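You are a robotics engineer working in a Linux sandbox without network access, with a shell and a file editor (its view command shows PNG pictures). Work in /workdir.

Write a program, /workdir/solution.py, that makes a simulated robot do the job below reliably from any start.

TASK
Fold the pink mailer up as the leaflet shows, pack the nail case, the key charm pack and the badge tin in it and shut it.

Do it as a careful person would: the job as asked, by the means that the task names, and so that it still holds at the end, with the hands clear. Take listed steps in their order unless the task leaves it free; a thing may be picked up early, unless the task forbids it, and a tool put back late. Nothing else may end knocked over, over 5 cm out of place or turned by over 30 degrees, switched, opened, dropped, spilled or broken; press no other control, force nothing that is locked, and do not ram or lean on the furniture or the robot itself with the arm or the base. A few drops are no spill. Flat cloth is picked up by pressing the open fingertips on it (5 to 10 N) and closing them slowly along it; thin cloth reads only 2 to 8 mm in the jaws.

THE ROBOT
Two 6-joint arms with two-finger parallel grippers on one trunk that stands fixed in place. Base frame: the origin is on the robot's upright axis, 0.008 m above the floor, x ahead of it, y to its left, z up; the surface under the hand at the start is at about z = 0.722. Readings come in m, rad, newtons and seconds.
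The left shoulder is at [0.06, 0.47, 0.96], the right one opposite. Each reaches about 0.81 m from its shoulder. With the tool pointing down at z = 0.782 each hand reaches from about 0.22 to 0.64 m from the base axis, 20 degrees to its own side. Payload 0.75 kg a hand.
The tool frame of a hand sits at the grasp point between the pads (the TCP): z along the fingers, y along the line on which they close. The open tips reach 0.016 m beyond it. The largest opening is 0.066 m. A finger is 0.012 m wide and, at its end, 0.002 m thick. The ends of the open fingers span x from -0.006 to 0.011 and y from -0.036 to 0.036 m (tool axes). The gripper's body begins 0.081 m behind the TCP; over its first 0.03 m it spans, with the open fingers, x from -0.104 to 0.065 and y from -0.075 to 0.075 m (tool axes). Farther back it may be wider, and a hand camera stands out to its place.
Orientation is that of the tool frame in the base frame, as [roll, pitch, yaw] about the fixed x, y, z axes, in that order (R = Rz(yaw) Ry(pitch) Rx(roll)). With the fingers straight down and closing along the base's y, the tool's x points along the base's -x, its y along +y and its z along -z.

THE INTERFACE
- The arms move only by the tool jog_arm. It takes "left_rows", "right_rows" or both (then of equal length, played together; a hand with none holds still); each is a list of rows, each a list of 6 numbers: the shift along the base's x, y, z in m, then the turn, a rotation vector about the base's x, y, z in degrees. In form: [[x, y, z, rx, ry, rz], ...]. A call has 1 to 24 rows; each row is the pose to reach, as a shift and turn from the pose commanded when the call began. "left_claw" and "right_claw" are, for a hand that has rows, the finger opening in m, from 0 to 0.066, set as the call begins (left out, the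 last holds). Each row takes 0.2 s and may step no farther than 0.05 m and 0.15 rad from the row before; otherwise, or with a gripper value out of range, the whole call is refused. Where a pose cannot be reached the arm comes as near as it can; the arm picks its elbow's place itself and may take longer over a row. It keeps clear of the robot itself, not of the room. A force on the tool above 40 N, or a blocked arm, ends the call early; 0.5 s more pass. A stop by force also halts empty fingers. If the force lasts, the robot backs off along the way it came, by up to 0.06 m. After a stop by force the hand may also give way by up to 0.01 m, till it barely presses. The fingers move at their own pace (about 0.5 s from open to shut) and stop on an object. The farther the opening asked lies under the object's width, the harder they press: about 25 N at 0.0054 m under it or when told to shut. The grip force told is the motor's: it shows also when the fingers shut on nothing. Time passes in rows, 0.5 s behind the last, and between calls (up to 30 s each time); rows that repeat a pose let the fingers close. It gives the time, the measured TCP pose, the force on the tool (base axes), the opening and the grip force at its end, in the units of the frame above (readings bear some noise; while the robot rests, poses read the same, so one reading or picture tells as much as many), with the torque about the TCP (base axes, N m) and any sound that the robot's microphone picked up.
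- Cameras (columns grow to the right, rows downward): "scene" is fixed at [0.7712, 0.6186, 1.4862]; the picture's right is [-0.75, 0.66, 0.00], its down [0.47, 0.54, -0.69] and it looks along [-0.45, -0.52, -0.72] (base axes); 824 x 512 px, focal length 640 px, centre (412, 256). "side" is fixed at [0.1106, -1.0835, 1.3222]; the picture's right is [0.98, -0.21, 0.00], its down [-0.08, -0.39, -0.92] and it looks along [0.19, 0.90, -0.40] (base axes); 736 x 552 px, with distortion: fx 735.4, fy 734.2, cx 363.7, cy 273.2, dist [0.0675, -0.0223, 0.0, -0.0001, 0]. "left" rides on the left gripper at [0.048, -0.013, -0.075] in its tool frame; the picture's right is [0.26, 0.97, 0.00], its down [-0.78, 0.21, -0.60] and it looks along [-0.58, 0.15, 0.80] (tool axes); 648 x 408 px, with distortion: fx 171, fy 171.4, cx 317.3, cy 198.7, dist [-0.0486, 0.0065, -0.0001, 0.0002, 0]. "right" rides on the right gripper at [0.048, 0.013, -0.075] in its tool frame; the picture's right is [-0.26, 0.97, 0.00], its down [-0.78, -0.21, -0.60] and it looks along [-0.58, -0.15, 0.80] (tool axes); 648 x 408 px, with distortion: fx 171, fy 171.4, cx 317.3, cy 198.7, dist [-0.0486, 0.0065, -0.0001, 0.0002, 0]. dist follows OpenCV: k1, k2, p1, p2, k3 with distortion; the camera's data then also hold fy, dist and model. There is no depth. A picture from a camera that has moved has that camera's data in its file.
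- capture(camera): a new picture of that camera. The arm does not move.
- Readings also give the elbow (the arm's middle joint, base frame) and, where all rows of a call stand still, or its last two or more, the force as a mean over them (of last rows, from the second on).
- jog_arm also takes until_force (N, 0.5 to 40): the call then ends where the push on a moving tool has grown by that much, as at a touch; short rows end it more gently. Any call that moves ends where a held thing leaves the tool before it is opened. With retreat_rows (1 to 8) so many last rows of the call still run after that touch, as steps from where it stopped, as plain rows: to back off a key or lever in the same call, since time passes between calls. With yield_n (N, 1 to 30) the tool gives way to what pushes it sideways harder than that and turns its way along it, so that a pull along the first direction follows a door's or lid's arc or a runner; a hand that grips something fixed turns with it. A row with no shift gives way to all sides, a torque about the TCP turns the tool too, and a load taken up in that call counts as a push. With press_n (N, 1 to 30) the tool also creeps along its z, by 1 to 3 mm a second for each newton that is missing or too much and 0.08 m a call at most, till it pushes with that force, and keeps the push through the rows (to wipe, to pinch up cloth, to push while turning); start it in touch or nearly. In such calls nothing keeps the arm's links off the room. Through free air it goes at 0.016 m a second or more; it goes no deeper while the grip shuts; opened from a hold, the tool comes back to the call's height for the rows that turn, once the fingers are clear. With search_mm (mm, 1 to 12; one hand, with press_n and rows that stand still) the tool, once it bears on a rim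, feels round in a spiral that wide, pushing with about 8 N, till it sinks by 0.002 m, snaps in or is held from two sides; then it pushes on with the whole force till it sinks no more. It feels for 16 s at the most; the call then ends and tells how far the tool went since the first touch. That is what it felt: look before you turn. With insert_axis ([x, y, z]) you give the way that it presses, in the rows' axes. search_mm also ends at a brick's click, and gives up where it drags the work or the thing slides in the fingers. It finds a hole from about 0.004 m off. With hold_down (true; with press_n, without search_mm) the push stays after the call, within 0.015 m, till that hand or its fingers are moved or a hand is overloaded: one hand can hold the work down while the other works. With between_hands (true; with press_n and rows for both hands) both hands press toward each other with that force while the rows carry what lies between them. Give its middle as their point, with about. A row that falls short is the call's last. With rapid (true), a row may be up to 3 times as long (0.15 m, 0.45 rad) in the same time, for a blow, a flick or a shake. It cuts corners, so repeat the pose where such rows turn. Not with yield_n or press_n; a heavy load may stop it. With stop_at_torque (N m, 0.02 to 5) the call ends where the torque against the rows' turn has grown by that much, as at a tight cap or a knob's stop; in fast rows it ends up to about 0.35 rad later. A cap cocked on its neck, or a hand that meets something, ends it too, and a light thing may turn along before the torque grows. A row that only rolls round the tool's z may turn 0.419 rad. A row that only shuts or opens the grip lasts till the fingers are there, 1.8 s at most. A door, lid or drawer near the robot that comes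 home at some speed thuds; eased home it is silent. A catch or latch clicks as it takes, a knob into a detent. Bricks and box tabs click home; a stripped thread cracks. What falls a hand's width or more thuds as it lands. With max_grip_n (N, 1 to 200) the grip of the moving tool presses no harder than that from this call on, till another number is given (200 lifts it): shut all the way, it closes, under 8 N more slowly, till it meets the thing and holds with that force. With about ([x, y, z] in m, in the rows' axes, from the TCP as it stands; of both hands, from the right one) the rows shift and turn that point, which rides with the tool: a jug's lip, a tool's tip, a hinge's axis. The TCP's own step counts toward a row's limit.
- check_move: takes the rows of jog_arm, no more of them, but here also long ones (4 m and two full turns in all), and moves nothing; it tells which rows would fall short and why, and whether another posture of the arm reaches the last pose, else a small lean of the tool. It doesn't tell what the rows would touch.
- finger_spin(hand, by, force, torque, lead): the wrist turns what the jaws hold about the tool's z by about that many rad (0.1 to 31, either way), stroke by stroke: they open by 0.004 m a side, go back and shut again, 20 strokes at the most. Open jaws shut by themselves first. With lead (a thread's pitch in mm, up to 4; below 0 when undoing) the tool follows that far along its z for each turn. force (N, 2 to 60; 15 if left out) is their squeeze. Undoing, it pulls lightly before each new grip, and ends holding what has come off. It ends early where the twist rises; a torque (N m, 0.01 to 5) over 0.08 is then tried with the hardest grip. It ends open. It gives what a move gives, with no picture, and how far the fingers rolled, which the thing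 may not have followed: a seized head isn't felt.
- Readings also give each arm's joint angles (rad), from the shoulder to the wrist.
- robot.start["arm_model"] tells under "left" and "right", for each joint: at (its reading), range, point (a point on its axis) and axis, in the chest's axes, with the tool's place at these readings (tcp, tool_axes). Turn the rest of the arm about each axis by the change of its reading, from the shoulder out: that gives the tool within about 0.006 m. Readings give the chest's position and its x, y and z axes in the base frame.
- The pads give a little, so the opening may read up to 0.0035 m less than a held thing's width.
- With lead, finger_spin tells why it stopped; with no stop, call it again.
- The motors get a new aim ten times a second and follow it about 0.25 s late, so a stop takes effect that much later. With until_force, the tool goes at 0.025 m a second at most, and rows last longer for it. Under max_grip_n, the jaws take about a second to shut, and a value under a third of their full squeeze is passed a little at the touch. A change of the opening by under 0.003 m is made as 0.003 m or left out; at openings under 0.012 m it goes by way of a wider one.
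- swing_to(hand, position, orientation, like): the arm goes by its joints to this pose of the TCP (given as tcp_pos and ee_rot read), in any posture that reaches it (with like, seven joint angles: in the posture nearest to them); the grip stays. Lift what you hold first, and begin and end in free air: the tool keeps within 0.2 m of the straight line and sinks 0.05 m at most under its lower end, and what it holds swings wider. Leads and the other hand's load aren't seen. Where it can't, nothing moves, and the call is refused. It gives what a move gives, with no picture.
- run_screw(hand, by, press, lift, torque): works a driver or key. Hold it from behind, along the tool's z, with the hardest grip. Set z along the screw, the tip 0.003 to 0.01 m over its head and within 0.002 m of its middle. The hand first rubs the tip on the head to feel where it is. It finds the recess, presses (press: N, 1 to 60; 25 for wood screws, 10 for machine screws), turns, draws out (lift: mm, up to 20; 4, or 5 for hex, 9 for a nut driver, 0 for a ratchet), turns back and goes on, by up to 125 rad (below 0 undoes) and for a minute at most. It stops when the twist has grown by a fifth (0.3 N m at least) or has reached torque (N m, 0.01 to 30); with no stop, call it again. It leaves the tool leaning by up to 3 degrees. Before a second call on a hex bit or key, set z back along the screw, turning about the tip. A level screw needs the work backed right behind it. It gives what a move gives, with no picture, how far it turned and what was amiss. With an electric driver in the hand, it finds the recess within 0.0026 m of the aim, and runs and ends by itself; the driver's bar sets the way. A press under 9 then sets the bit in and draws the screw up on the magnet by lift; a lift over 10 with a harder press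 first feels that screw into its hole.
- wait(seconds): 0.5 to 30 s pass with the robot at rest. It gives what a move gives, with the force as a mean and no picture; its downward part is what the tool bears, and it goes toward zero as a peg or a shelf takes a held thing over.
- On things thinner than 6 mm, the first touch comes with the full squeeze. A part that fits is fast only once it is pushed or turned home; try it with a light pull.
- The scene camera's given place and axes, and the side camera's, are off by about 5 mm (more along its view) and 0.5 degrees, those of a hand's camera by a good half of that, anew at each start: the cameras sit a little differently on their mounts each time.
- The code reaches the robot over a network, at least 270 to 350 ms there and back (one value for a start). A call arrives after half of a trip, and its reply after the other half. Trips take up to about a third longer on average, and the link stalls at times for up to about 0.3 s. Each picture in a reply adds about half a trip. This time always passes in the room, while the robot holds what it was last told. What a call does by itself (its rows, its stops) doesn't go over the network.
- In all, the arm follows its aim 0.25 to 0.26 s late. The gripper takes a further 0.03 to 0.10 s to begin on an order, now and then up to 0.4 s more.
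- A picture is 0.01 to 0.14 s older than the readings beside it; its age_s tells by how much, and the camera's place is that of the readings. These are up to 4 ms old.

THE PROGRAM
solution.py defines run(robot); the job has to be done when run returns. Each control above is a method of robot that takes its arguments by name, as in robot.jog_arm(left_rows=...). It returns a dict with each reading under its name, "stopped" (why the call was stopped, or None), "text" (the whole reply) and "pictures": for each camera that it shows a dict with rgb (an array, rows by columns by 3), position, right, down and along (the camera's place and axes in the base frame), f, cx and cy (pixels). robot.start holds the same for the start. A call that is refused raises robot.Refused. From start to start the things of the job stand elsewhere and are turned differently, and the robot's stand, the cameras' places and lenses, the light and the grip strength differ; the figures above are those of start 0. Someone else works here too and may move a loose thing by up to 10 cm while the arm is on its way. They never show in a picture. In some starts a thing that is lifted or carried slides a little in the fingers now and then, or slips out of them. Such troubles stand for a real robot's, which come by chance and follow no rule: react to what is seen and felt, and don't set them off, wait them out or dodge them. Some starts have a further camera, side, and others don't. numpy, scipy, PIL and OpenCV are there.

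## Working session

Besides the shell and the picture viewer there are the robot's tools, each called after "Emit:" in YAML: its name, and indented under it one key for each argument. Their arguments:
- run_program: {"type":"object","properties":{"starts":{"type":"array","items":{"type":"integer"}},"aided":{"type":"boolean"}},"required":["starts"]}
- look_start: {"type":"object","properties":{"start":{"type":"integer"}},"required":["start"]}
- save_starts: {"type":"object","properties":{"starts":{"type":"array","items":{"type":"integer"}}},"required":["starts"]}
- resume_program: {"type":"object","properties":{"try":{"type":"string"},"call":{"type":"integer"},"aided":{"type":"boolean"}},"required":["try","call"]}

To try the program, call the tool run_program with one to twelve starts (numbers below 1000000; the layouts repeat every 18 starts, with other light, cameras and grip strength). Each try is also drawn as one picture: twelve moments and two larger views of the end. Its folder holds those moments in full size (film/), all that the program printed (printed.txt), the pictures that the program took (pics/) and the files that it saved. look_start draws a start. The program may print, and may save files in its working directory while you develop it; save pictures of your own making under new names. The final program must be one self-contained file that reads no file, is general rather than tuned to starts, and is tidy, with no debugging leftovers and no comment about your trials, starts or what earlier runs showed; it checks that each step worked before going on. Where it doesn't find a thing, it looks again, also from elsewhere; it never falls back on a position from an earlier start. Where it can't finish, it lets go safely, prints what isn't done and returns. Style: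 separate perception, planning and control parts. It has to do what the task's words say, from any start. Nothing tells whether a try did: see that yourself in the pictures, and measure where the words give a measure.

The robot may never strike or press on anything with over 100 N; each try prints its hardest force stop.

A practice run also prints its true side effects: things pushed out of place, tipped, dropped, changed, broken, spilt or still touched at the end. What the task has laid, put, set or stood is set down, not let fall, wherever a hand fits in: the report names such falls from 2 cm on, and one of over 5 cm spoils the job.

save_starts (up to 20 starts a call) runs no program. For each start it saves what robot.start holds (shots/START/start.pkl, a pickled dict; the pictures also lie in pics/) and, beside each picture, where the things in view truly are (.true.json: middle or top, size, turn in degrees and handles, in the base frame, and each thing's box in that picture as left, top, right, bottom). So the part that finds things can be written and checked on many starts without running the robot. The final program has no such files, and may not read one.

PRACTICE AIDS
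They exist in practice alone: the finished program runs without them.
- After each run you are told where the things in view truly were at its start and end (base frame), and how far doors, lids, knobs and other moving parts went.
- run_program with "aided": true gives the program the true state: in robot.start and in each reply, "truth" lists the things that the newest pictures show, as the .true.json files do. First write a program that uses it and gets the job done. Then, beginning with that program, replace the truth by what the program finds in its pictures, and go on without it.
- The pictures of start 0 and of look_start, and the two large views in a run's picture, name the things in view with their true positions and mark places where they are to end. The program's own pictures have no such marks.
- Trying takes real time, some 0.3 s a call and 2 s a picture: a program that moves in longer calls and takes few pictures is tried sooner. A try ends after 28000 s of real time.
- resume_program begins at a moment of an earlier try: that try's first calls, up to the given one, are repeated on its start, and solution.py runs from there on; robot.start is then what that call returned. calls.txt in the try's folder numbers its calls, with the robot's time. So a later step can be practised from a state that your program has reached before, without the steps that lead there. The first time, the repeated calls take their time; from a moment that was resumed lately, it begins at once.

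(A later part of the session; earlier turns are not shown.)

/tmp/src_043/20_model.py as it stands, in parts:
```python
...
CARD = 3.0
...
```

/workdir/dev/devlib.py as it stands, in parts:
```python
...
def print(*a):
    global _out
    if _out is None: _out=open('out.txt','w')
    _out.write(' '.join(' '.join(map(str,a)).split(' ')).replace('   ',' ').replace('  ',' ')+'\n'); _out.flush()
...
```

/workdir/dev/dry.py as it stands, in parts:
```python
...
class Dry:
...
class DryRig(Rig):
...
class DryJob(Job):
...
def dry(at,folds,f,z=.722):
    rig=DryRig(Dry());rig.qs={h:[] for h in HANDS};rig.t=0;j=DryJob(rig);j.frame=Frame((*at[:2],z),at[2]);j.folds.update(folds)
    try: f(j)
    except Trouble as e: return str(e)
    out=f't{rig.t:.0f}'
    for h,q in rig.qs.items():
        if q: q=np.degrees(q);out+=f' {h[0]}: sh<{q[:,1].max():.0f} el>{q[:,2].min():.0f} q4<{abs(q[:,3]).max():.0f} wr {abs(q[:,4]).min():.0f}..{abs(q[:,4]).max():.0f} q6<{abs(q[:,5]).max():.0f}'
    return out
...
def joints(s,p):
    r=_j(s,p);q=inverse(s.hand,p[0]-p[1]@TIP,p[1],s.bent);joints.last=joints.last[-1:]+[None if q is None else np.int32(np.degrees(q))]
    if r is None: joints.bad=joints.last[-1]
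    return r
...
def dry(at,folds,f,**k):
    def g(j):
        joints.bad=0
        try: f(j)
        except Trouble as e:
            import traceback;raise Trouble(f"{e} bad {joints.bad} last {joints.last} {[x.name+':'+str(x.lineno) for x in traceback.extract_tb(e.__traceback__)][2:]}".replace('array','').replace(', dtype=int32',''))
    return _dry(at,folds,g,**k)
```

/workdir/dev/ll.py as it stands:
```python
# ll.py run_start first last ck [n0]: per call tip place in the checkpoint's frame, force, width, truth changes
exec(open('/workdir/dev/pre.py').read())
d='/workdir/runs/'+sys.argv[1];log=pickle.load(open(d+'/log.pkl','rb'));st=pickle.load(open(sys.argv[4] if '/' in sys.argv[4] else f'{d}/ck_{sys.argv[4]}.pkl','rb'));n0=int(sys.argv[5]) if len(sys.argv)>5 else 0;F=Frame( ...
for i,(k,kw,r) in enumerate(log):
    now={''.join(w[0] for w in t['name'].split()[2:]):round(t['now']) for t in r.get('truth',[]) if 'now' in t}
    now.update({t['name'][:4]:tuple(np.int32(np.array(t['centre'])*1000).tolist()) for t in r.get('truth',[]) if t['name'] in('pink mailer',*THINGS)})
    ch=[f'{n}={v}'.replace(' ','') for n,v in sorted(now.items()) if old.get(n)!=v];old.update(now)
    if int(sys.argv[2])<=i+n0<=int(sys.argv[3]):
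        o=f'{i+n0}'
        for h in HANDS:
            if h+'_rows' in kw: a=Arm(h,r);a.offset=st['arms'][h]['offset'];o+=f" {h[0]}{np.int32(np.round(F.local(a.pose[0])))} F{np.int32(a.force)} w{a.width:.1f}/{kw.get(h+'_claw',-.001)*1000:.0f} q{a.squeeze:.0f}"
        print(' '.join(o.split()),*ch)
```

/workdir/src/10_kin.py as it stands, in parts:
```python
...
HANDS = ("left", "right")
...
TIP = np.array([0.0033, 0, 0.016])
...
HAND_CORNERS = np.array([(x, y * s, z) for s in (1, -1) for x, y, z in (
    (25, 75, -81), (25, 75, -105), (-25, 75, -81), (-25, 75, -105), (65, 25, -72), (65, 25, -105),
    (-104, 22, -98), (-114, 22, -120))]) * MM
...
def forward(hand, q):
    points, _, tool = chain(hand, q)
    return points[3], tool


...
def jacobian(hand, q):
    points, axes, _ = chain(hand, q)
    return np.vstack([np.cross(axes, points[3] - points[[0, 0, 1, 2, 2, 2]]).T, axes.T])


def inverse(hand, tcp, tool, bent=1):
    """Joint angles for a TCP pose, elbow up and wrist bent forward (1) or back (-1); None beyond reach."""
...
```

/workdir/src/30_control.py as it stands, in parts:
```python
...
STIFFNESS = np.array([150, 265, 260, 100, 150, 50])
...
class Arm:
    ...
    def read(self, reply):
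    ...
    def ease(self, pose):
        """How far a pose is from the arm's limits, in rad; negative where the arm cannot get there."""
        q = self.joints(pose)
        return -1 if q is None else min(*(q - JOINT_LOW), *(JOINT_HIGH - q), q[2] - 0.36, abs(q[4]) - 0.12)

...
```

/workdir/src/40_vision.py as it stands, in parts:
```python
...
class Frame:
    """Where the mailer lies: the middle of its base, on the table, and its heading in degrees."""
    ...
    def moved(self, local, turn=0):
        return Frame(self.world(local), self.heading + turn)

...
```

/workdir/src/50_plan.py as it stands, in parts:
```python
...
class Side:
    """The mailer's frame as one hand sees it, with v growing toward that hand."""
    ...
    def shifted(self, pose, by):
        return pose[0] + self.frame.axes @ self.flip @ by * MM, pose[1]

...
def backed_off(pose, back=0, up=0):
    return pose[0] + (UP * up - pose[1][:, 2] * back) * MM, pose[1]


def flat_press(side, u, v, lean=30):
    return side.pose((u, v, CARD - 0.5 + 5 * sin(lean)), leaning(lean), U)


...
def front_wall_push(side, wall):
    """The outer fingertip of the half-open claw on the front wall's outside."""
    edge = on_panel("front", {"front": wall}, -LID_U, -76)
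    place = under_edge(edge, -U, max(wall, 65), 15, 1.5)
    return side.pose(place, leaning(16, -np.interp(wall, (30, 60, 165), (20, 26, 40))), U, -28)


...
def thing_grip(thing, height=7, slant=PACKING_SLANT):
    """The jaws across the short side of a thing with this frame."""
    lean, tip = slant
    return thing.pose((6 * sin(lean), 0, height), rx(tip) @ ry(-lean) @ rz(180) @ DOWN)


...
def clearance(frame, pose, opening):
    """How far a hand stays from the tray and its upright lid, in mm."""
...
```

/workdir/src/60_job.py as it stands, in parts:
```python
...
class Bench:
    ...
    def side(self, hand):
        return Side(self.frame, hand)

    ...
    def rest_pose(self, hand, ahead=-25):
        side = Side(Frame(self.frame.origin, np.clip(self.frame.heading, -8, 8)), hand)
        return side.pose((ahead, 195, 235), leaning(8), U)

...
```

View /workdir/runs/044_start32/film.png

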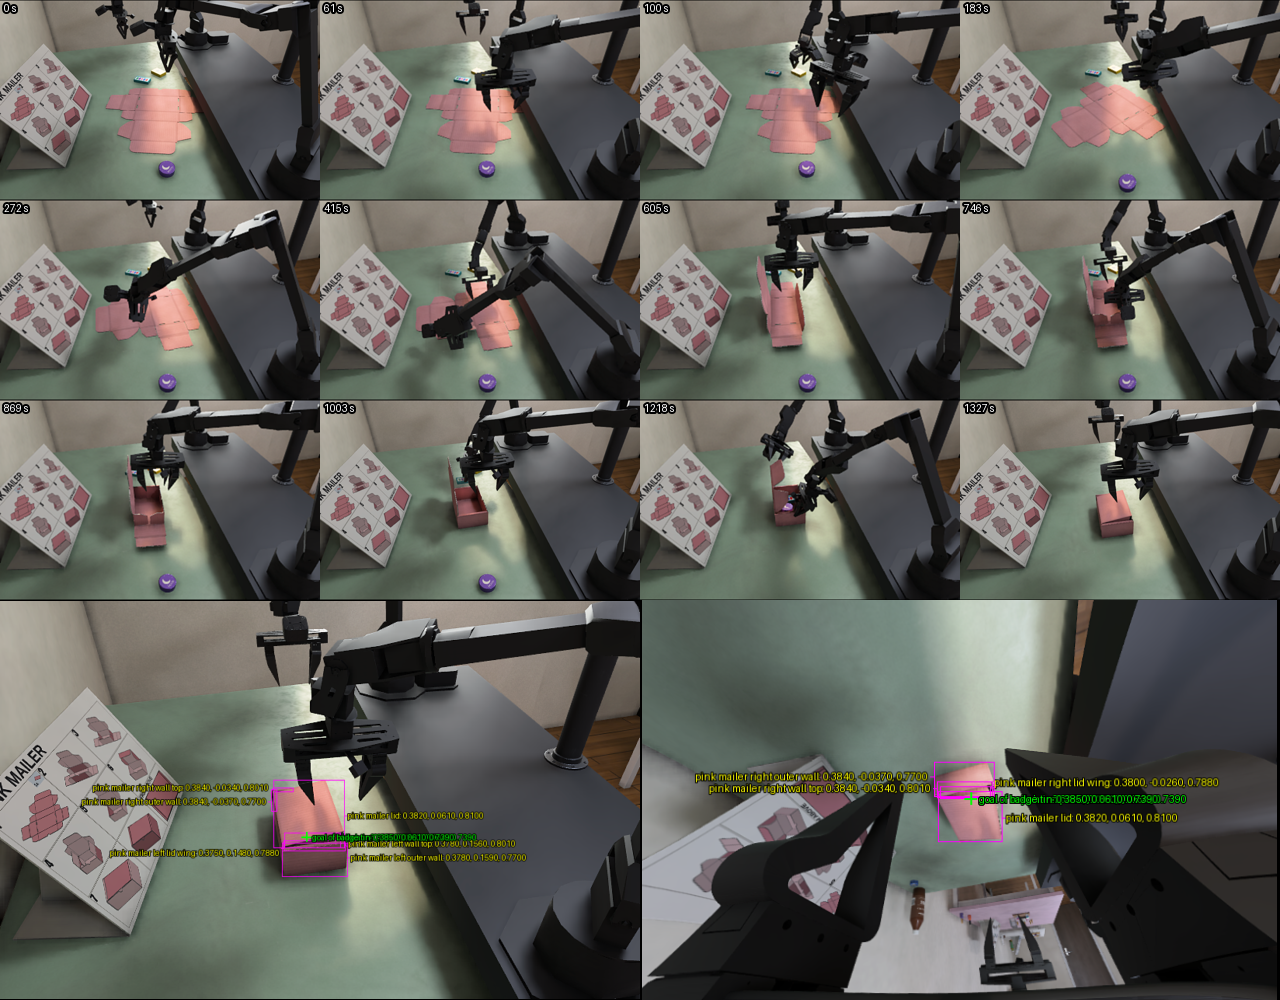

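```bash
cd /workdir && python3 dev/ll.py 044_start32 619 638 17; echo; python3 dev/ll.py 044_start3 676 688 17; echo; python3 dev/ll.py 044_start25 560 571 17; echo;  python3 dev/ll.py 044_start31 622 643 17; python3 - <<'E'
import pickle
for s,k in((32,18),(3,18),(25,18),(0,18),(31,17)):
    f=pickle.load(open(f'/workdir/runs/044_start{s}/ck_{k}.pkl','rb'))['job']['folds'];print(s,{n:round(f[n]) for n in('lid','tuck','back','front','left wing','right wing')})
E
```

```text
619 l[ 32 94 233] F[-14 12 -5] w54.0/54 q0
620 l[ 31 93 199] F[2 0 6] w54.0/54 q0 tf=66
621 l[ 16 94 180] F[ 15 -14 2] w57.0/57 q0 bw=91 l=7 tf=83
622 l[ 0 95 159] F[ 13 -11 1] w57.0/56 q0 l=16 tf=97
623 l[-14 93 135] F[10 -7 4] w51.4/51 q2 l=26 tf=108
624 l[-23 92 117] F[ 9 -9 2] w49.6/49 q2 badg=(388,59,748) key=(389,117,748) l=36 nail=(387,-5,748) pink=(382,57,738) tf=120
625 l[-28 91 101] F[ 6 -10 0] w47.0/48 q2 key=(389,116,748) l=47 nail=(387,-6,748) tf=125
626 l[-32 91 87] F[ 0 -2 9] w47.4/48 q3 badg=(390,59,748) key=(392,116,748) l=59 nail=(389,-6,748) pink=(385,57,738) tf=124
627 l=60 tf=123
628 l[-36 93 76] F[ 2 -2 7] w52.2/53 q3 badg=(391,60,748) key=(392,118,748) l=68 nail=(390,-5,748) pink=(386,59,738) tf=117
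629
630 l[-41 92 80] F[-6 9 4] w52.2/53 q4 badg=(390,60,748) key=(391,118,748) l=70 nail=(389,-5,748) pink=(385,59,738) tf=105
631 l[-46 93 78] F[-8 8 4] w60.7/60 q0 badg=(389,61,748) key=(389,119,748) l=74 nail=(388,-5,748) pink=(384,59,738) tf=102
632 l[-48 92 75] F[-9 12 12] w65.9/66 q0 badg=(389,60,748) key=(390,118,748) l=79 nail=(388,-6,748) pink=(384,58,738) tf=99
633 l[-48 92 75] F[ 2 0 21] w65.9/-1 q0 l=80
634 l[-48 92 76] F[-6 9 7] w65.9/-1 q0 l=79
635 l[-55 96 87] F[ 0 0 -9] w65.9/-1 q0 badg=(386,62,748) key=(386,120,748) nail=(386,-3,748) pink=(381,61,738)
636 l[-36 258 233] F[12 -7 0] w65.9/-1 q0
637 l[-37 260 235] F[-10 6 -4] w65.9/66 q0
638

676 tf=119
677 l[-32 94 77] F[ 0 0 16] w52.9/53 q0 badg=(390,63,743) key=(384,123,743) l=68 nail=(388,7,742) pink=(388,61,732) rlw=89 tf=112
678
679 l[-39 95 76] F[-8 11 4] w53.1/53 q1 badg=(389,64,743) fw=89 key=(383,125,743) l=76 nail=(387,8,742) pink=(387,63,732) tf=100
680 l[-43 96 75] F[-7 11 5] w60.7/60 q2 badg=(388,65,743) key=(382,125,743) l=78 nail=(386,9,742) pink=(386,63,732) tf=99
681 l[-43 93 77] F[-10 15 17] w65.3/66 q0 badg=(389,63,743) key=(382,124,742) l=79 nail=(387,7,742) pink=(386,61,732)
682 l[-44 93 77] F[ 0 2 27] w65.3/-1 q0
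683 l[-43 93 77] F[ 0 3 14] w65.1/-1 q0 key=(382,123,742) tf=98
684 l[-51 97 85] F[ 0 1 -9] w65.5/-1 q0 badg=(385,66,743) key=(376,126,743) l=78 llw=93 nail=(383,9,742) pink=(381,64,732) tf=99
685 l[-33 260 231] F[12 -7 0] w65.5/-1 q0
686 l[-34 262 231] F[-10 8 -4] w65.5/66 q0
687
688

560 l=62
561 l[-37 97 77] F[ 1 -3 9] w53.2/53 q3 badg=(383,64,747) key=(378,124,747) l=68 llw=89 nail=(378,7,747) pink=(381,63,737) rlw=89 tf=111
562
563 l[-42 97 80] F[-6 9 4] w52.8/53 q1 l=71 tf=103
564 l[-48 97 78] F[-7 7 4] w60.0/60 q1 badg=(381,64,747) key=(375,124,747) l=75 nail=(376,6,747) pink=(378,63,737) tf=101
565 l[-52 96 69] F[-8 8 3] w66.1/66 q0 badg=(380,64,747) fw=89 key=(374,124,747) l=86 pink=(377,63,737) tf=94
566 l[-54 99 64] F[ 5 -5 13] w66.1/-1 q0 badg=(379,66,747) key=(373,126,747) l=91 nail=(375,8,747) pink=(376,64,737) tf=88
567 l[-54 98 64] F[1 0 1] w66.1/-1 q0
568 l[-55 98 89] F[ 0 0 -9] w66.1/-1 q0
569 l[-38 259 237] F[ 3 -2 -5] w66.1/-1 q0
570 l[-38 262 236] F[-10 6 -4] w66.1/66 q0
571

622
623 l[ 22 92 238] F[-13 14 -5] w49.6/50 q0
624 l[ 23 90 205] F[ 0 -1 7] w49.6/50 q0 bw=90 key=(388,109,744) l=1 tf=64
625 tf=65
626 l[ 14 90 181] F[ 15 -15 1] w56.6/57 q0 key=(388,109,743) l=3 tf=87
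627 l[ 3 91 177] F[10 -5 14] w56.6/56 q0 l=9 tf=85
628 l[-18 88 144] F[ 2 -2 7] w50.7/51 q0 badg=(409,45,744) key=(411,102,744) l=45 llw=88 nail=(401,-11,743) pink=(420,47,733) rlw=88 tf=58
629 l[-24 93 113] F[ 11 -13 -1] w48.1/49 q0 badg=(404,46,744) bw=91 key=(404,104,743) l=58 nail=(399,-10,743) pink=(416,49,733) tf=61
630 l[-30 93 97] F[ 9 -12 -3] w48.1/48 q0 l=66 tf=63
631 l[-34 92 85] F[ 1 -2 7] w48.1/48 q0 l=71 llw=89 rlw=89 tf=64
632
633 l[-38 93 76] F[ 1 -2 6] w53.0/53 q0 l=75 tf=62
634
635 l[-44 94 79] F[-6 10 3] w53.2/53 q0 badg=(403,46,744) key=(403,104,743) l=78 nail=(398,-10,743) pink=(414,50,733) tf=57
636 l[-48 94 77] F[-7 11 4] w60.2/60 q0 badg=(403,47,744) key=(402,105,743) l=80 pink=(413,51,733)
637 l[-51 94 71] F[-10 12 8] w65.9/66 q0 badg=(402,47,744) key=(401,105,743) l=86 nail=(397,-10,743) pink=(412,51,733) tf=48
638 l[-51 94 69] F[ 8 -8 17] w65.9/-1 q0 fw=91 l=87 tf=39
639 l[-52 94 69] F[ 2 -1 2] w65.9/-1 q0 badg=(401,47,744) key=(400,105,743)
640 l[-54 96 88] F[ 1 -1 -9] w65.9/-1 q0 l=77 pink=(411,51,733) tf=44
641 l[-31 259 234] F[ 2 -1 -9] w65.9/-1 q0 badg=(399,48,744) key=(397,106,743) l=54 llw=88 nail=(396,-9,743) pink=(409,52,733) rlw=88
642 l[-30 260 238] F[-9 7 -2] w65.9/66 q0
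643
32 {'lid': 83, 'tuck': 93, 'back': 89, 'front': 93, 'left wing': 89, 'right wing': 89}
3 {'lid': 84, 'tuck': 93, 'back': 88, 'front': 95, 'left wing': 91, 'right wing': 87}
25 {'lid': 87, 'tuck': 91, 'back': 88, 'front': 94, 'left wing': 87, 'right wing': 88}
0 {'lid': 87, 'tuck': 91, 'back': 88, 'front': 95, 'left wing': 90, 'right wing': 88}
31 {'lid': 3, 'tuck': 51, 'back': 89, 'front': 91, 'left wing': 85, 'right wing': 90}
```

```bash
cd /workdir && grep -h ITEMS runs/044_start*/out.txt runs/043_start17/out.txt | cut -c7- | awk 'NR%3==2 || NR%3==0' | sed -E 's/ badg\??\s\[ *-?[0-9]+ +[0-9]{3}[^;]*;//'; cat > /tmp/c1.py <<'E'
exec(open('/workdir/dev/dry.py').read())
rig=DryRig(Dry());F=Frame((.395,0,.725),0)
for hd in (0,-25,-35,-45,25,35,45):
  o=[]
  for lean in (10,15,20):
    for u in (3,12):
      p=thing_grip(F.moved((u,0,CARD),hd),8,(lean,0));o.append(f"{lean}/{u}: {clearance(F,p,59):.0f},{clearance(F,backed_off(p,45),54):.0f} e{rig['left'].ease(p):.2f}/{rig['right'].ease(p):.2f}")
  print(hd,*o)
E
python3 /tmp/c1.py
```

```text
nail [ 6 -52 12] 0 seen [ 8 -52] -0; key [ 1 53 12] 1 seen [ 1 52] -3;
nail [ 8 -61 12] 2 seen [ 11 -64] 3; key [ 1 55 12] 0 seen [ 0 56] 1; badg [ 3 -2 12] 14 seen [ 4 -3] -3;
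nail [ -3 -51 12] 0 seen [ -2 -51] 1; key [-1 54 12] 1 seen [ 0 55] 0;
nail [ -3 -56 12] 0 seen [ 1 -54] 1; key [-1 61 12] -1 seen [ 0 62] -1; badg [ 3 2 12] -10 seen [5 2] -3;
nail [ 1 -52 11] -2 seen [ 0 -54] -1; key [-2 56 12] 1 seen [-1 54] 1;
nail [ 1 -55 11] -2 seen [ 5 -54] -1; key [-2 62 12] -1 seen [-2 61] -2; badg [ 4 2 12] -28 seen [5 1] -2;
nail [ -1 -53 12] 0 seen [ 0 -56] 1; key [ 2 55 12] -1 seen [ 3 54] -0;
nail [ -1 -59 12] -1 seen [ 0 -62] 1; key [ 2 56 12] -1 seen [ 4 56] 1; badg [ 5 -2 13] -2 seen [ 6 -2] -2;
nail [ 4 -51 12] 0 seen [ 4 -52] 1; key [ 8 56 12] 0 seen [ 9 54] -0;
nail [ 5 -63 12] 2 seen [ 5 -62] 1; key [ 8 59 12] 0 seen [ 9 58] -1; badg [ 6 1 12] 0 seen [6 1] -4;
nail [ 0 -54 12] -1 seen [ 1 -55] -1; key [ 45 -337 9] 18;
nail [ 0 -54 12] -1 seen [ 1 -56] -1; key [ 1 53 12] 0 seen [ 2 55] 0;
0 10/3: 7,15 e0.23/0.23 10/12: -2,6 e0.20/0.20 15/3: 13,21 e0.25/0.25 15/12: 7,18 e0.24/0.24 20/3: 8,17 e0.27/0.27 20/12: 15,19 e0.26/0.26
-25 10/3: 1,8 e0.27/0.15 10/12: -1,-1 e0.25/0.13 15/3: -2,10 e0.32/0.15 15/12: -0,10 e0.30/0.13 20/3: -3,6 e0.35/0.15 20/12: -1,12 e0.34/0.13
-35 10/3: -4,8 e0.28/0.12 10/12: -1,-1 e0.26/0.09 15/3: -1,10 e0.33/0.10 15/12: -1,9 e0.31/0.07 20/3: -3,6 e0.37/0.08 20/12: -2,10 e0.35/0.05
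-45 10/3: -2,3 e0.10/0.07 10/12: -2,-2 e0.09/0.04 15/3: -4,10 e0.13/0.04 15/12: -2,2 e0.11/-1.00 20/3: -2,6 e0.18/-1.00 20/12: -3,9 e0.15/-1.00
25 10/3: 1,8 e0.15/0.27 10/12: -1,-1 e0.13/0.25 15/3: -2,10 e0.15/0.32 15/12: -0,10 e0.13/0.30 20/3: -3,6 e0.15/0.35 20/12: -1,12 e0.13/0.34
35 10/3: -4,8 e0.12/0.28 10/12: -1,-1 e0.09/0.26 15/3: -1,10 e0.10/0.33 15/12: -1,9 e0.07/0.31 20/3: -3,6 e0.08/0.37 20/12: -2,10 e0.05/0.35
45 10/3: -2,3 e0.07/0.10 10/12: -2,-2 e0.04/0.09 15/3: -4,10 e0.04/0.13 15/12: -2,2 e-1.00/0.11 20/3: -2,6 e-1.00/0.18 20/12: -3,9 e-1.00/0.15
```

```bash
cd /workdir && grep -E "^STEP 1[345]" runs/044_start32/out.txt runs/044_start0/out.txt | awk '{print $1,$2,$NF}'; n=$(grep "^STEP 15" runs/044_start32/out.txt | awk '{print $NF}'); python3 dev/ll.py 044_start32 $((n-13)) $((n-2)) 14 | cut -c1-170;  n=$(grep "^STEP 15" runs/044_start0/out.txt | awk '{print $NF}'); python3 dev/ll.py 044_start0 $((n-7)) $((n-2)) 14| cut -c1-170; sed -n '/^STEP 1 /,/^STEP 2 /p' runs/044_start3/out.txt | cut -c1-130
```

```text
runs/044_start32/out.txt:STEP 13 489
runs/044_start32/out.txt:STEP 14 514
runs/044_start32/out.txt:STEP 15 539
runs/044_start0/out.txt:STEP 13 473
runs/044_start0/out.txt:STEP 14 498
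runs/044_start0/out.txt:STEP 15 523
526
527 l[ 11 365 11] F[0 0 7] w65.5/66 q0
528 l[ 11 365 10] F[-2 1 4] w52.2/0 q14 badg=(378,373,745)
529 l[ 8 368 17] F[ 0 0 -11] w52.2/-1 q15 badg=(375,375,753)
530 l[-17 213 35] F[-7 8 4] w52.2/-1 q15 badg=(360,220,770)
531 badg=(360,219,770)
532
533 l[ 2 1 31] F[-10 15 3] w52.2/-1 q15 badg=(395,9,766)
534 l[ 6 -1 19] F[-7 9 4] w52.2/-1 q14 badg=(399,8,755)
535 l[ 8 -1 19] F[-1 2 3] w59.2/59 q0 badg=(400,8,748) key=(398,66,748) nail=(403,-56,748) pink=(394,7,738)
536 l[-15 3 86] F[ 1 -2 -7] w59.2/-1 q0
537 l[-17 -2 111] F[ 0 0 -7] w65.9/66 q0
516
517 l[ 1 -2 34] F[-10 17 4] w52.2/-1 q12 badg=(398,3,753)
518 l[ 4 -3 20] F[-10 17 5] w52.2/-1 q12 badg=(402,2,739)
519 l[ 6 -4 20] F[-8 13 4] w59.2/59 q0 badg=(402,3,734) key=(397,60,734) nail=(410,-56,734) pink=(399,5,724)
520 l[-15 -4 89] F[ 11 -18 -6] w59.2/-1 q0
521 l[-20 -2 111] F[ 10 -20 -4] w66.0/66 q0
STEP 1 make room for it t65 (429,0,11) call 38
40 survey r [300.0, 0.96] d[ 0.9 -2. -1.3] -0.4 (429,0,11) 
50 survey l [262.0, 0.97] d[-0.4 -0.7 -1.3] -0.5 (361,10,11) 
65 survey l [259.0, 0.98] d[-0. -0.7 -1.3] -0.7 (361,10,11) 
80 survey l [262.0, 0.97] d[-0.5 0.1 -1.3] -0.9 (362,9,11) 
95 survey l [269.0, 0.98] d[-0.4 -0.5 -1.3] -1.0 (362,9,11) 
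Could not lay it square: the flat mailer does not follow the fingers.
LETGO 95 square_blank require (362,9,11) 
107 survey l [253.0, 0.97] d[-0.3 -0.4 -1.3] -1.0 (362,9,11) 
124 survey l [252.0, 0.97] d[ 0.4 -0.7 -1.3] -0.3 (360,10,11) 
141 survey l [252.0, 0.98] d[-0.5 -0.3 -1.3] -0.6 (361,11,11) 
158 survey l [259.0, 0.97] d[-0.7 -0.1 -1.3] -1.0 (360,11,12) 
Could not lay it square: the flat mailer does not follow the fingers.
LETGO 158 square_blank require (360,11,12) 
170 survey l [257.0, 0.97] d[-0.7 -0.2 -1.3] -1.0 (360,11,12) 
187 survey l [258.0, 0.97] d[-0.7 -0.2 -1.3] -0.8 (359,11,12) 
202 survey l [255.0, 0.97] d[-0.5 -0.1 -1.3] -0.5 (339,12,1) 
STEP 2 lay it square t378 (339,12,1) call 202
```

```bash
cd /workdir && sed -n '/^STEP 2 /,$p' runs/044_start28/out.txt | cut -c1-170
```

```text
STEP 2 lay it square t251 (321,3,8) call 128
175 calibrated [3.5 4.6 4.7 7.1] of 18 t352 (321,3,8) |
STEP 3 measure the arms against it t352 (321,3,8) call 175
177 survey l [268.0, 0.97] d[7.6 3.3 0.3] 0.3 (321,3,8) 
192 survey l [256.0, 0.97] d[7.8 3.4 0.3] 0.3 (313,4,4) 
207 survey l [257.0, 0.97] d[8.5 2.5 0.3] 0.3 (310,4,3) 
STEP 4 see that it still lies square t413 (310,4,3) call 207
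209 survey l [262.0, 0.97] d[8.1 2.9 0.3] 0.3 (310,4,3) 
211 trim l [120.0, 0.99] d[8.8 2.3 0.9] 0.4 
PRY C:54 11:54 22:54 33:52 44:52 
228 survey l [203.0, 0.96] d[8.3 3.3 0.3] 1.0 (309,3,3) lbe=17
255 survey l [283.0, 0.97] d[8.1 3.3 0.3] 0.3 (396,2,-5) bw=84 lbe=-4 rbe=-13
STEP 5 raise the back wall t553 (396,2,-5) bw=84 lbe=-4 rbe=-13 call 255
257 survey r [282.0, 0.98] d[9.2 4.1 0.3] 0.1 (396,2,-5) 
259 trim r [132.0, 0.99] d[9.3 5.1 0.4] 0.2 
Could not raise the front wall: the left hand cannot reach its work.
LETGO 273 raise_front_wall approach travel (397,2,-5) fw=10
PRY C:62 8:62 16:61 24:61 32:60 
285 survey r [273.0, 0.98] d[8.9 3.9 0.3] -0.2 (391,-21,-7) bw=82
287 trim r [128.0, 0.99] d[8.7 5.4 0.5] -0.1 
Could not raise the front wall: the left hand cannot reach its work.
LETGO 301 raise_front_wall approach travel (393,-21,-7) fw=17
PRY C:64 8:63 16:63 24:62 32:59 
313 survey r [277.0, 0.97] d[9. 4.7 0.3] -0.2 (389,-43,-8) 
Could not raise the front wall: the left hand cannot reach its work.
LETGO 317 raise_front_wall approach travel (391,-41,-8) 
329 survey r [266.0, 0.98] d[8.7 3.6 0.3] -0.1 (375,-59,-12) bw=80
Could not raise the front wall: the left hand cannot reach its work.
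LETGO 333 raise_front_wall approach travel (375,-59,-12) 
EXC gave up raise the front wall (372,-80,-13) bw=79 fw=17 lbe=-4 rbe=-13
```

```bash
cd /workdir && python3 dev/ll.py 044_start3 43 47 1 | cut -c1-150; python3 dev/ll.py 044_start3 52 63 1 | cut -c1-150;python3 dev/ll.py 044_start3 190 199 1 | cut -c1-150; echo; python3 dev/ll.py 044_start28 180 190 3 | cut -c1-150; echo;  python3 dev/ll.py 044_start28 271 284 5 | cut -c1-150
```

```text
43 l[-1 21 13] F[-11 14 4] w65.9/-1 q0
44 l[-1 20 7] F[-11 14 5] w65.9/-1 q0
45 l[ 0 20 5] F[ 11 -14 13] w65.9/-1 q0
46 l[-83 51 6] F[ 10 -14 2] w65.9/-1 q0 pink=(363,10,732)
47 l[-87 50 6] F[0 1 0] w65.9/-1 q0 pink=(361,10,732)
52 l[-32 118 12] F[-8 9 6] w0.0/-1 q18
53 l[-32 117 7] F[-9 8 8] w0.0/-1 q18
54 l[-32 117 7] F[ 5 -4 11] w0.0/-1 q18
55 r[-56 -98 47] F[4 0 5] w0.0/0 q18
56 r[-50 -70 12] F[ -7 -10 6] w0.0/-1 q18
57 r[-49 -70 7] F[-7 -7 5] w0.0/-1 q18
58 r[-50 -70 6] F[ 3 4 11] w0.0/-1 q18
59 l[-31 115 6] F[-14 16 21] w0.0/-1 q18 r[-93 -70 6] F[9 6 0] w0.0/-1 q18 pink=(361,9,732)
60 l[-31 115 6] F[-7 9 6] w0.0/-1 q18
61 l[-72 223 235] F[11 -9 0] w0.0/-1 q18
62 r[-92 -69 7] F[ 0 -1 0] w0.0/-1 q18 pink=(361,10,732)
63 r[-148 -159 234] F[9 9 0] w0.0/-1 q18
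190 l[-35 119 7] F[-6 6 6] w0.0/-1 q19
191 l[-35 118 6] F[ 7 -6 11] w0.0/-1 q18
192 r[-58 -94 48] F[3 1 5] w0.0/0 q18
193 r[-53 -70 12] F[-8 -7 7] w0.0/-1 q18
194 r[-52 -69 7] F[-7 -8 6] w0.0/-1 q18
195 r[-52 -69 6] F[ 0 0 14] w0.0/-1 q18
196 l[-45 117 6] F[ 9 -4 0] w0.0/-1 q18 r[-105 -68 7] F[11 7 -2] w0.0/-1 q18 pink=(339,12,732)
197 l[-45 116 6] F[0 3 1] w0.0/-1 q18
198 l[-90 226 235] F[ 9 -8 0] w0.0/-1 q18
199 r[-108 -66 8] F[-5 -5 1] w0.0/-1 q18

180 l[32 94 7] F[-7 7 8] w0.0/-1 q17
181 l[30 94 6] F[ 6 -6 11] w0.0/-1 q18
182 r[ 13 -121 47] F[4 2 4] w0.0/0 q18
183 r[ 17 -96 11] F[ -8 -10 7] w0.0/-1 q18
184 r[ 17 -94 6] F[ -9 -10 8] w0.0/-1 q18
185 r[ 17 -94 6] F[ 2 3 12] w0.0/-1 q17
186 l[46 93 6] F[-9 7 15] w0.0/-1 q18 r[ -1 -95 6] F[13 9 -2] w0.0/-1 q18 pink=(314,5,740)
187 l[46 92 6] F[1 0 0] w0.0/-1 q18
188 l[ 0 199 234] F[10 -8 -1] w0.0/-1 q18
189 r[ -2 -95 6] F[ 0 -1 0] w0.0/-1 q18 pink=(313,5,740)
190 r[ -56 -185 234] F[9 9 0] w0.0/-1 q18 pink=(313,4,740)

271 r[ 25 -115 13] F[-9 -8 6] w0.0/-1 q17
272 r[ 25 -113 8] F[-9 -7 8] w0.0/-1 q17
273 r[ 25 -113 8] F[ 8 7 15] w0.0/-1 q17
274 l[-34 188 237] F[-11 9 -4] w65.9/66 q0
275 l[-23 194 230] F[-12 9 -4] w65.9/-1 q0
276 l[-22 195 230] F[-13 9 -4] w65.9/-1 q0
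277
278 r[ 23 -114 7] F[ 6 5 17] w25.9/28 q0 bw=83 pink=(398,2,740)
279 r[ 7 -158 23] F[ 10 8 -11] w28.1/-1 q0 bw=82 pink=(391,-21,740)
280 r[ 9 -175 64] F[10 7 -9] w28.1/-1 q0
281 r[ -37 -206 203] F[ 6 4 -4] w28.1/-1 q0
282 r[ -41 -207 202] F[-11 -11 -4] w28.1/-1 q0
283
284 r[ -25 -193 236] F[-3 0 -8] w65.9/66 q0
```

```bash
cd /workdir && cat > /tmp/c2.py <<'E'
exec(open('/workdir/dev/dry.py').read())
np.set_printoptions(precision=2,suppress=True)
rig=DryRig(Dry());a=rig['left']
for lean in (33,20):
  p=flat_press(Side(Frame((.385,.1,.73),0),'left'),0,0,lean);q=a.joints(p);J=jacobian('left',q);lv=forward('left',q)[1]@TIP
  Jt=J[:3]+np.cross(J[3:].T,lv).T;C=Jt@np.diag(1/STIFFNESS)@Jt.T*1000;print(C)
log=pickle.load(open('runs/044_start3/log.pkl','rb'))
for n in (46,59,196):
  k,kw,r=log[n];print(n,{h:np.array(kw[h+'_rows'][-1][:3])*1000 for h in HANDS if h+'_rows' in kw},len(kw['left_rows']))
st=pickle.load(open('runs/044_start28/ck_5.pkl','rb'));a.offset=st['arms']['left']['offset'];print(np.degrees(a.offset),st['F'])
j=DryJob(rig);j.frame=Frame(*st['F']);j.height=st['F'][0][2];rig.qs={h:[] for h in HANDS};rig.t=0
for hd in (-8,-5,0,5):
  j.frame=Frame(st['F'][0],hd);side=j.side('left');p=side.shifted(front_wall_push(side,10),-14*U)
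  for pp in ((j.rest_pose('left')[0],p[1]),backed_off(p,up=100),backed_off(p,up=25),p):
    q=inverse('left',pp[0]-pp[1]@TIP,pp[1])-a.offset;t,R=forward('left',q);c=t+HAND_CORNERS@R.T;print(hd,a.joints(pp) is not None,np.degrees(q).round(),c[c[:,0].argmin()].round(3).tolist())
E
python3 /tmp/c2.py; for s in 0 25 31 32 28; do echo $s $(sed -n '/^STEP 1 /,/^STEP 5 /p' runs/044_start$s/out.txt | grep -oE '\([0-9]+,-?[0-9]+,-?[0-9]+\)' | uniq | tr '\n' ' '); done
```

```text
[[ 1.75  0.42  0.62]
 [ 0.42  1.13 -0.56]
 [ 0.62 -0.56  1.16]]
[[ 1.68  0.31  0.63]
 [ 0.31  1.25 -0.61]
 [ 0.63 -0.61  1.17]]
46 {'left': array([-84.02,   3.29,  22.73])} 10
59 {'left': array([  4.86, -10.75,   3.58]), 'right': array([-37.75,   0.84,  18.27])} 8
196 {'left': array([ -4.23, -13.52,  16.87]), 'right': array([-51.87,  -1.33,  18.01])} 11
[ 1.46 -0.19 -0.36 -2.77 -0.1  -1.97] (array([0.4 , 0.01, 0.74]), np.float64(-4.676995964018424))
-8 True [-38.   1. 107.  -2.  48.  64.] [0.29, 0.216, 1.059]
-8 True [-72.  35.  82.  19.  42.  17.] [0.17, -0.037, 0.931]
-8 False [-72.  42.  84.  23.  33.  12.] [0.169, -0.036, 0.856]
-8 False [-72.  45.  84.  24.  30.  10.] [0.168, -0.036, 0.832]
-5 True [-40.  -1. 109.   0.  47.  57.] [0.279, 0.211, 1.059]
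-5 True [-72.  36.  79.  20.  44.  13.] [0.172, -0.048, 0.931]
-5 False [-72.  44.  81.  24.  35.   8.] [0.171, -0.048, 0.856]
-5 False [-72.  47.  81.  25.  32.   7.] [0.171, -0.048, 0.832]
0 True [-43.  -3. 112.   5.  47.  46.] [0.261, 0.2, 1.059]
0 True [-73.  39.  73.  22.  48.   8.] [0.177, -0.068, 0.931]
0 False [-73.  46.  76.  25.  39.   3.] [0.176, -0.067, 0.856]
0 False [-73.  49.  76.  27.  37.   1.] [0.176, -0.067, 0.831]
5 True [-47.  -5. 114.  10.  47.  35.] [0.244, 0.236, 1.048]
5 True [-73.  42.  68.  23.  52.   3.] [0.184, -0.038, 0.919]
5 True [-73.  49.  70.  26.  43.  -2.] [0.183, -0.086, 0.856]
5 True [-73.  52.  70.  27.  41.  -3.] [0.183, -0.086, 0.831]
0 (271,40,27) (318,12,29) (328,6,5) (332,5,2) (331,5,2) (409,-1,-2)
25 (271,-224,-5) (317,1,-3) (316,1,-4) (396,4,-4)
31 (331,-68,-27) (330,0,-28) (325,10,-6) (328,10,-4) (327,10,-4) (403,-4,-3)
32 (346,-45,77) (349,-27,32) (326,1,5) (327,4,4) (325,4,3) (407,0,-2)
28 (393,-59,66) (342,-6,62) (338,-6,17) (321,3,8) (313,4,4) (310,4,3) (309,3,3) (396,2,-5)
```

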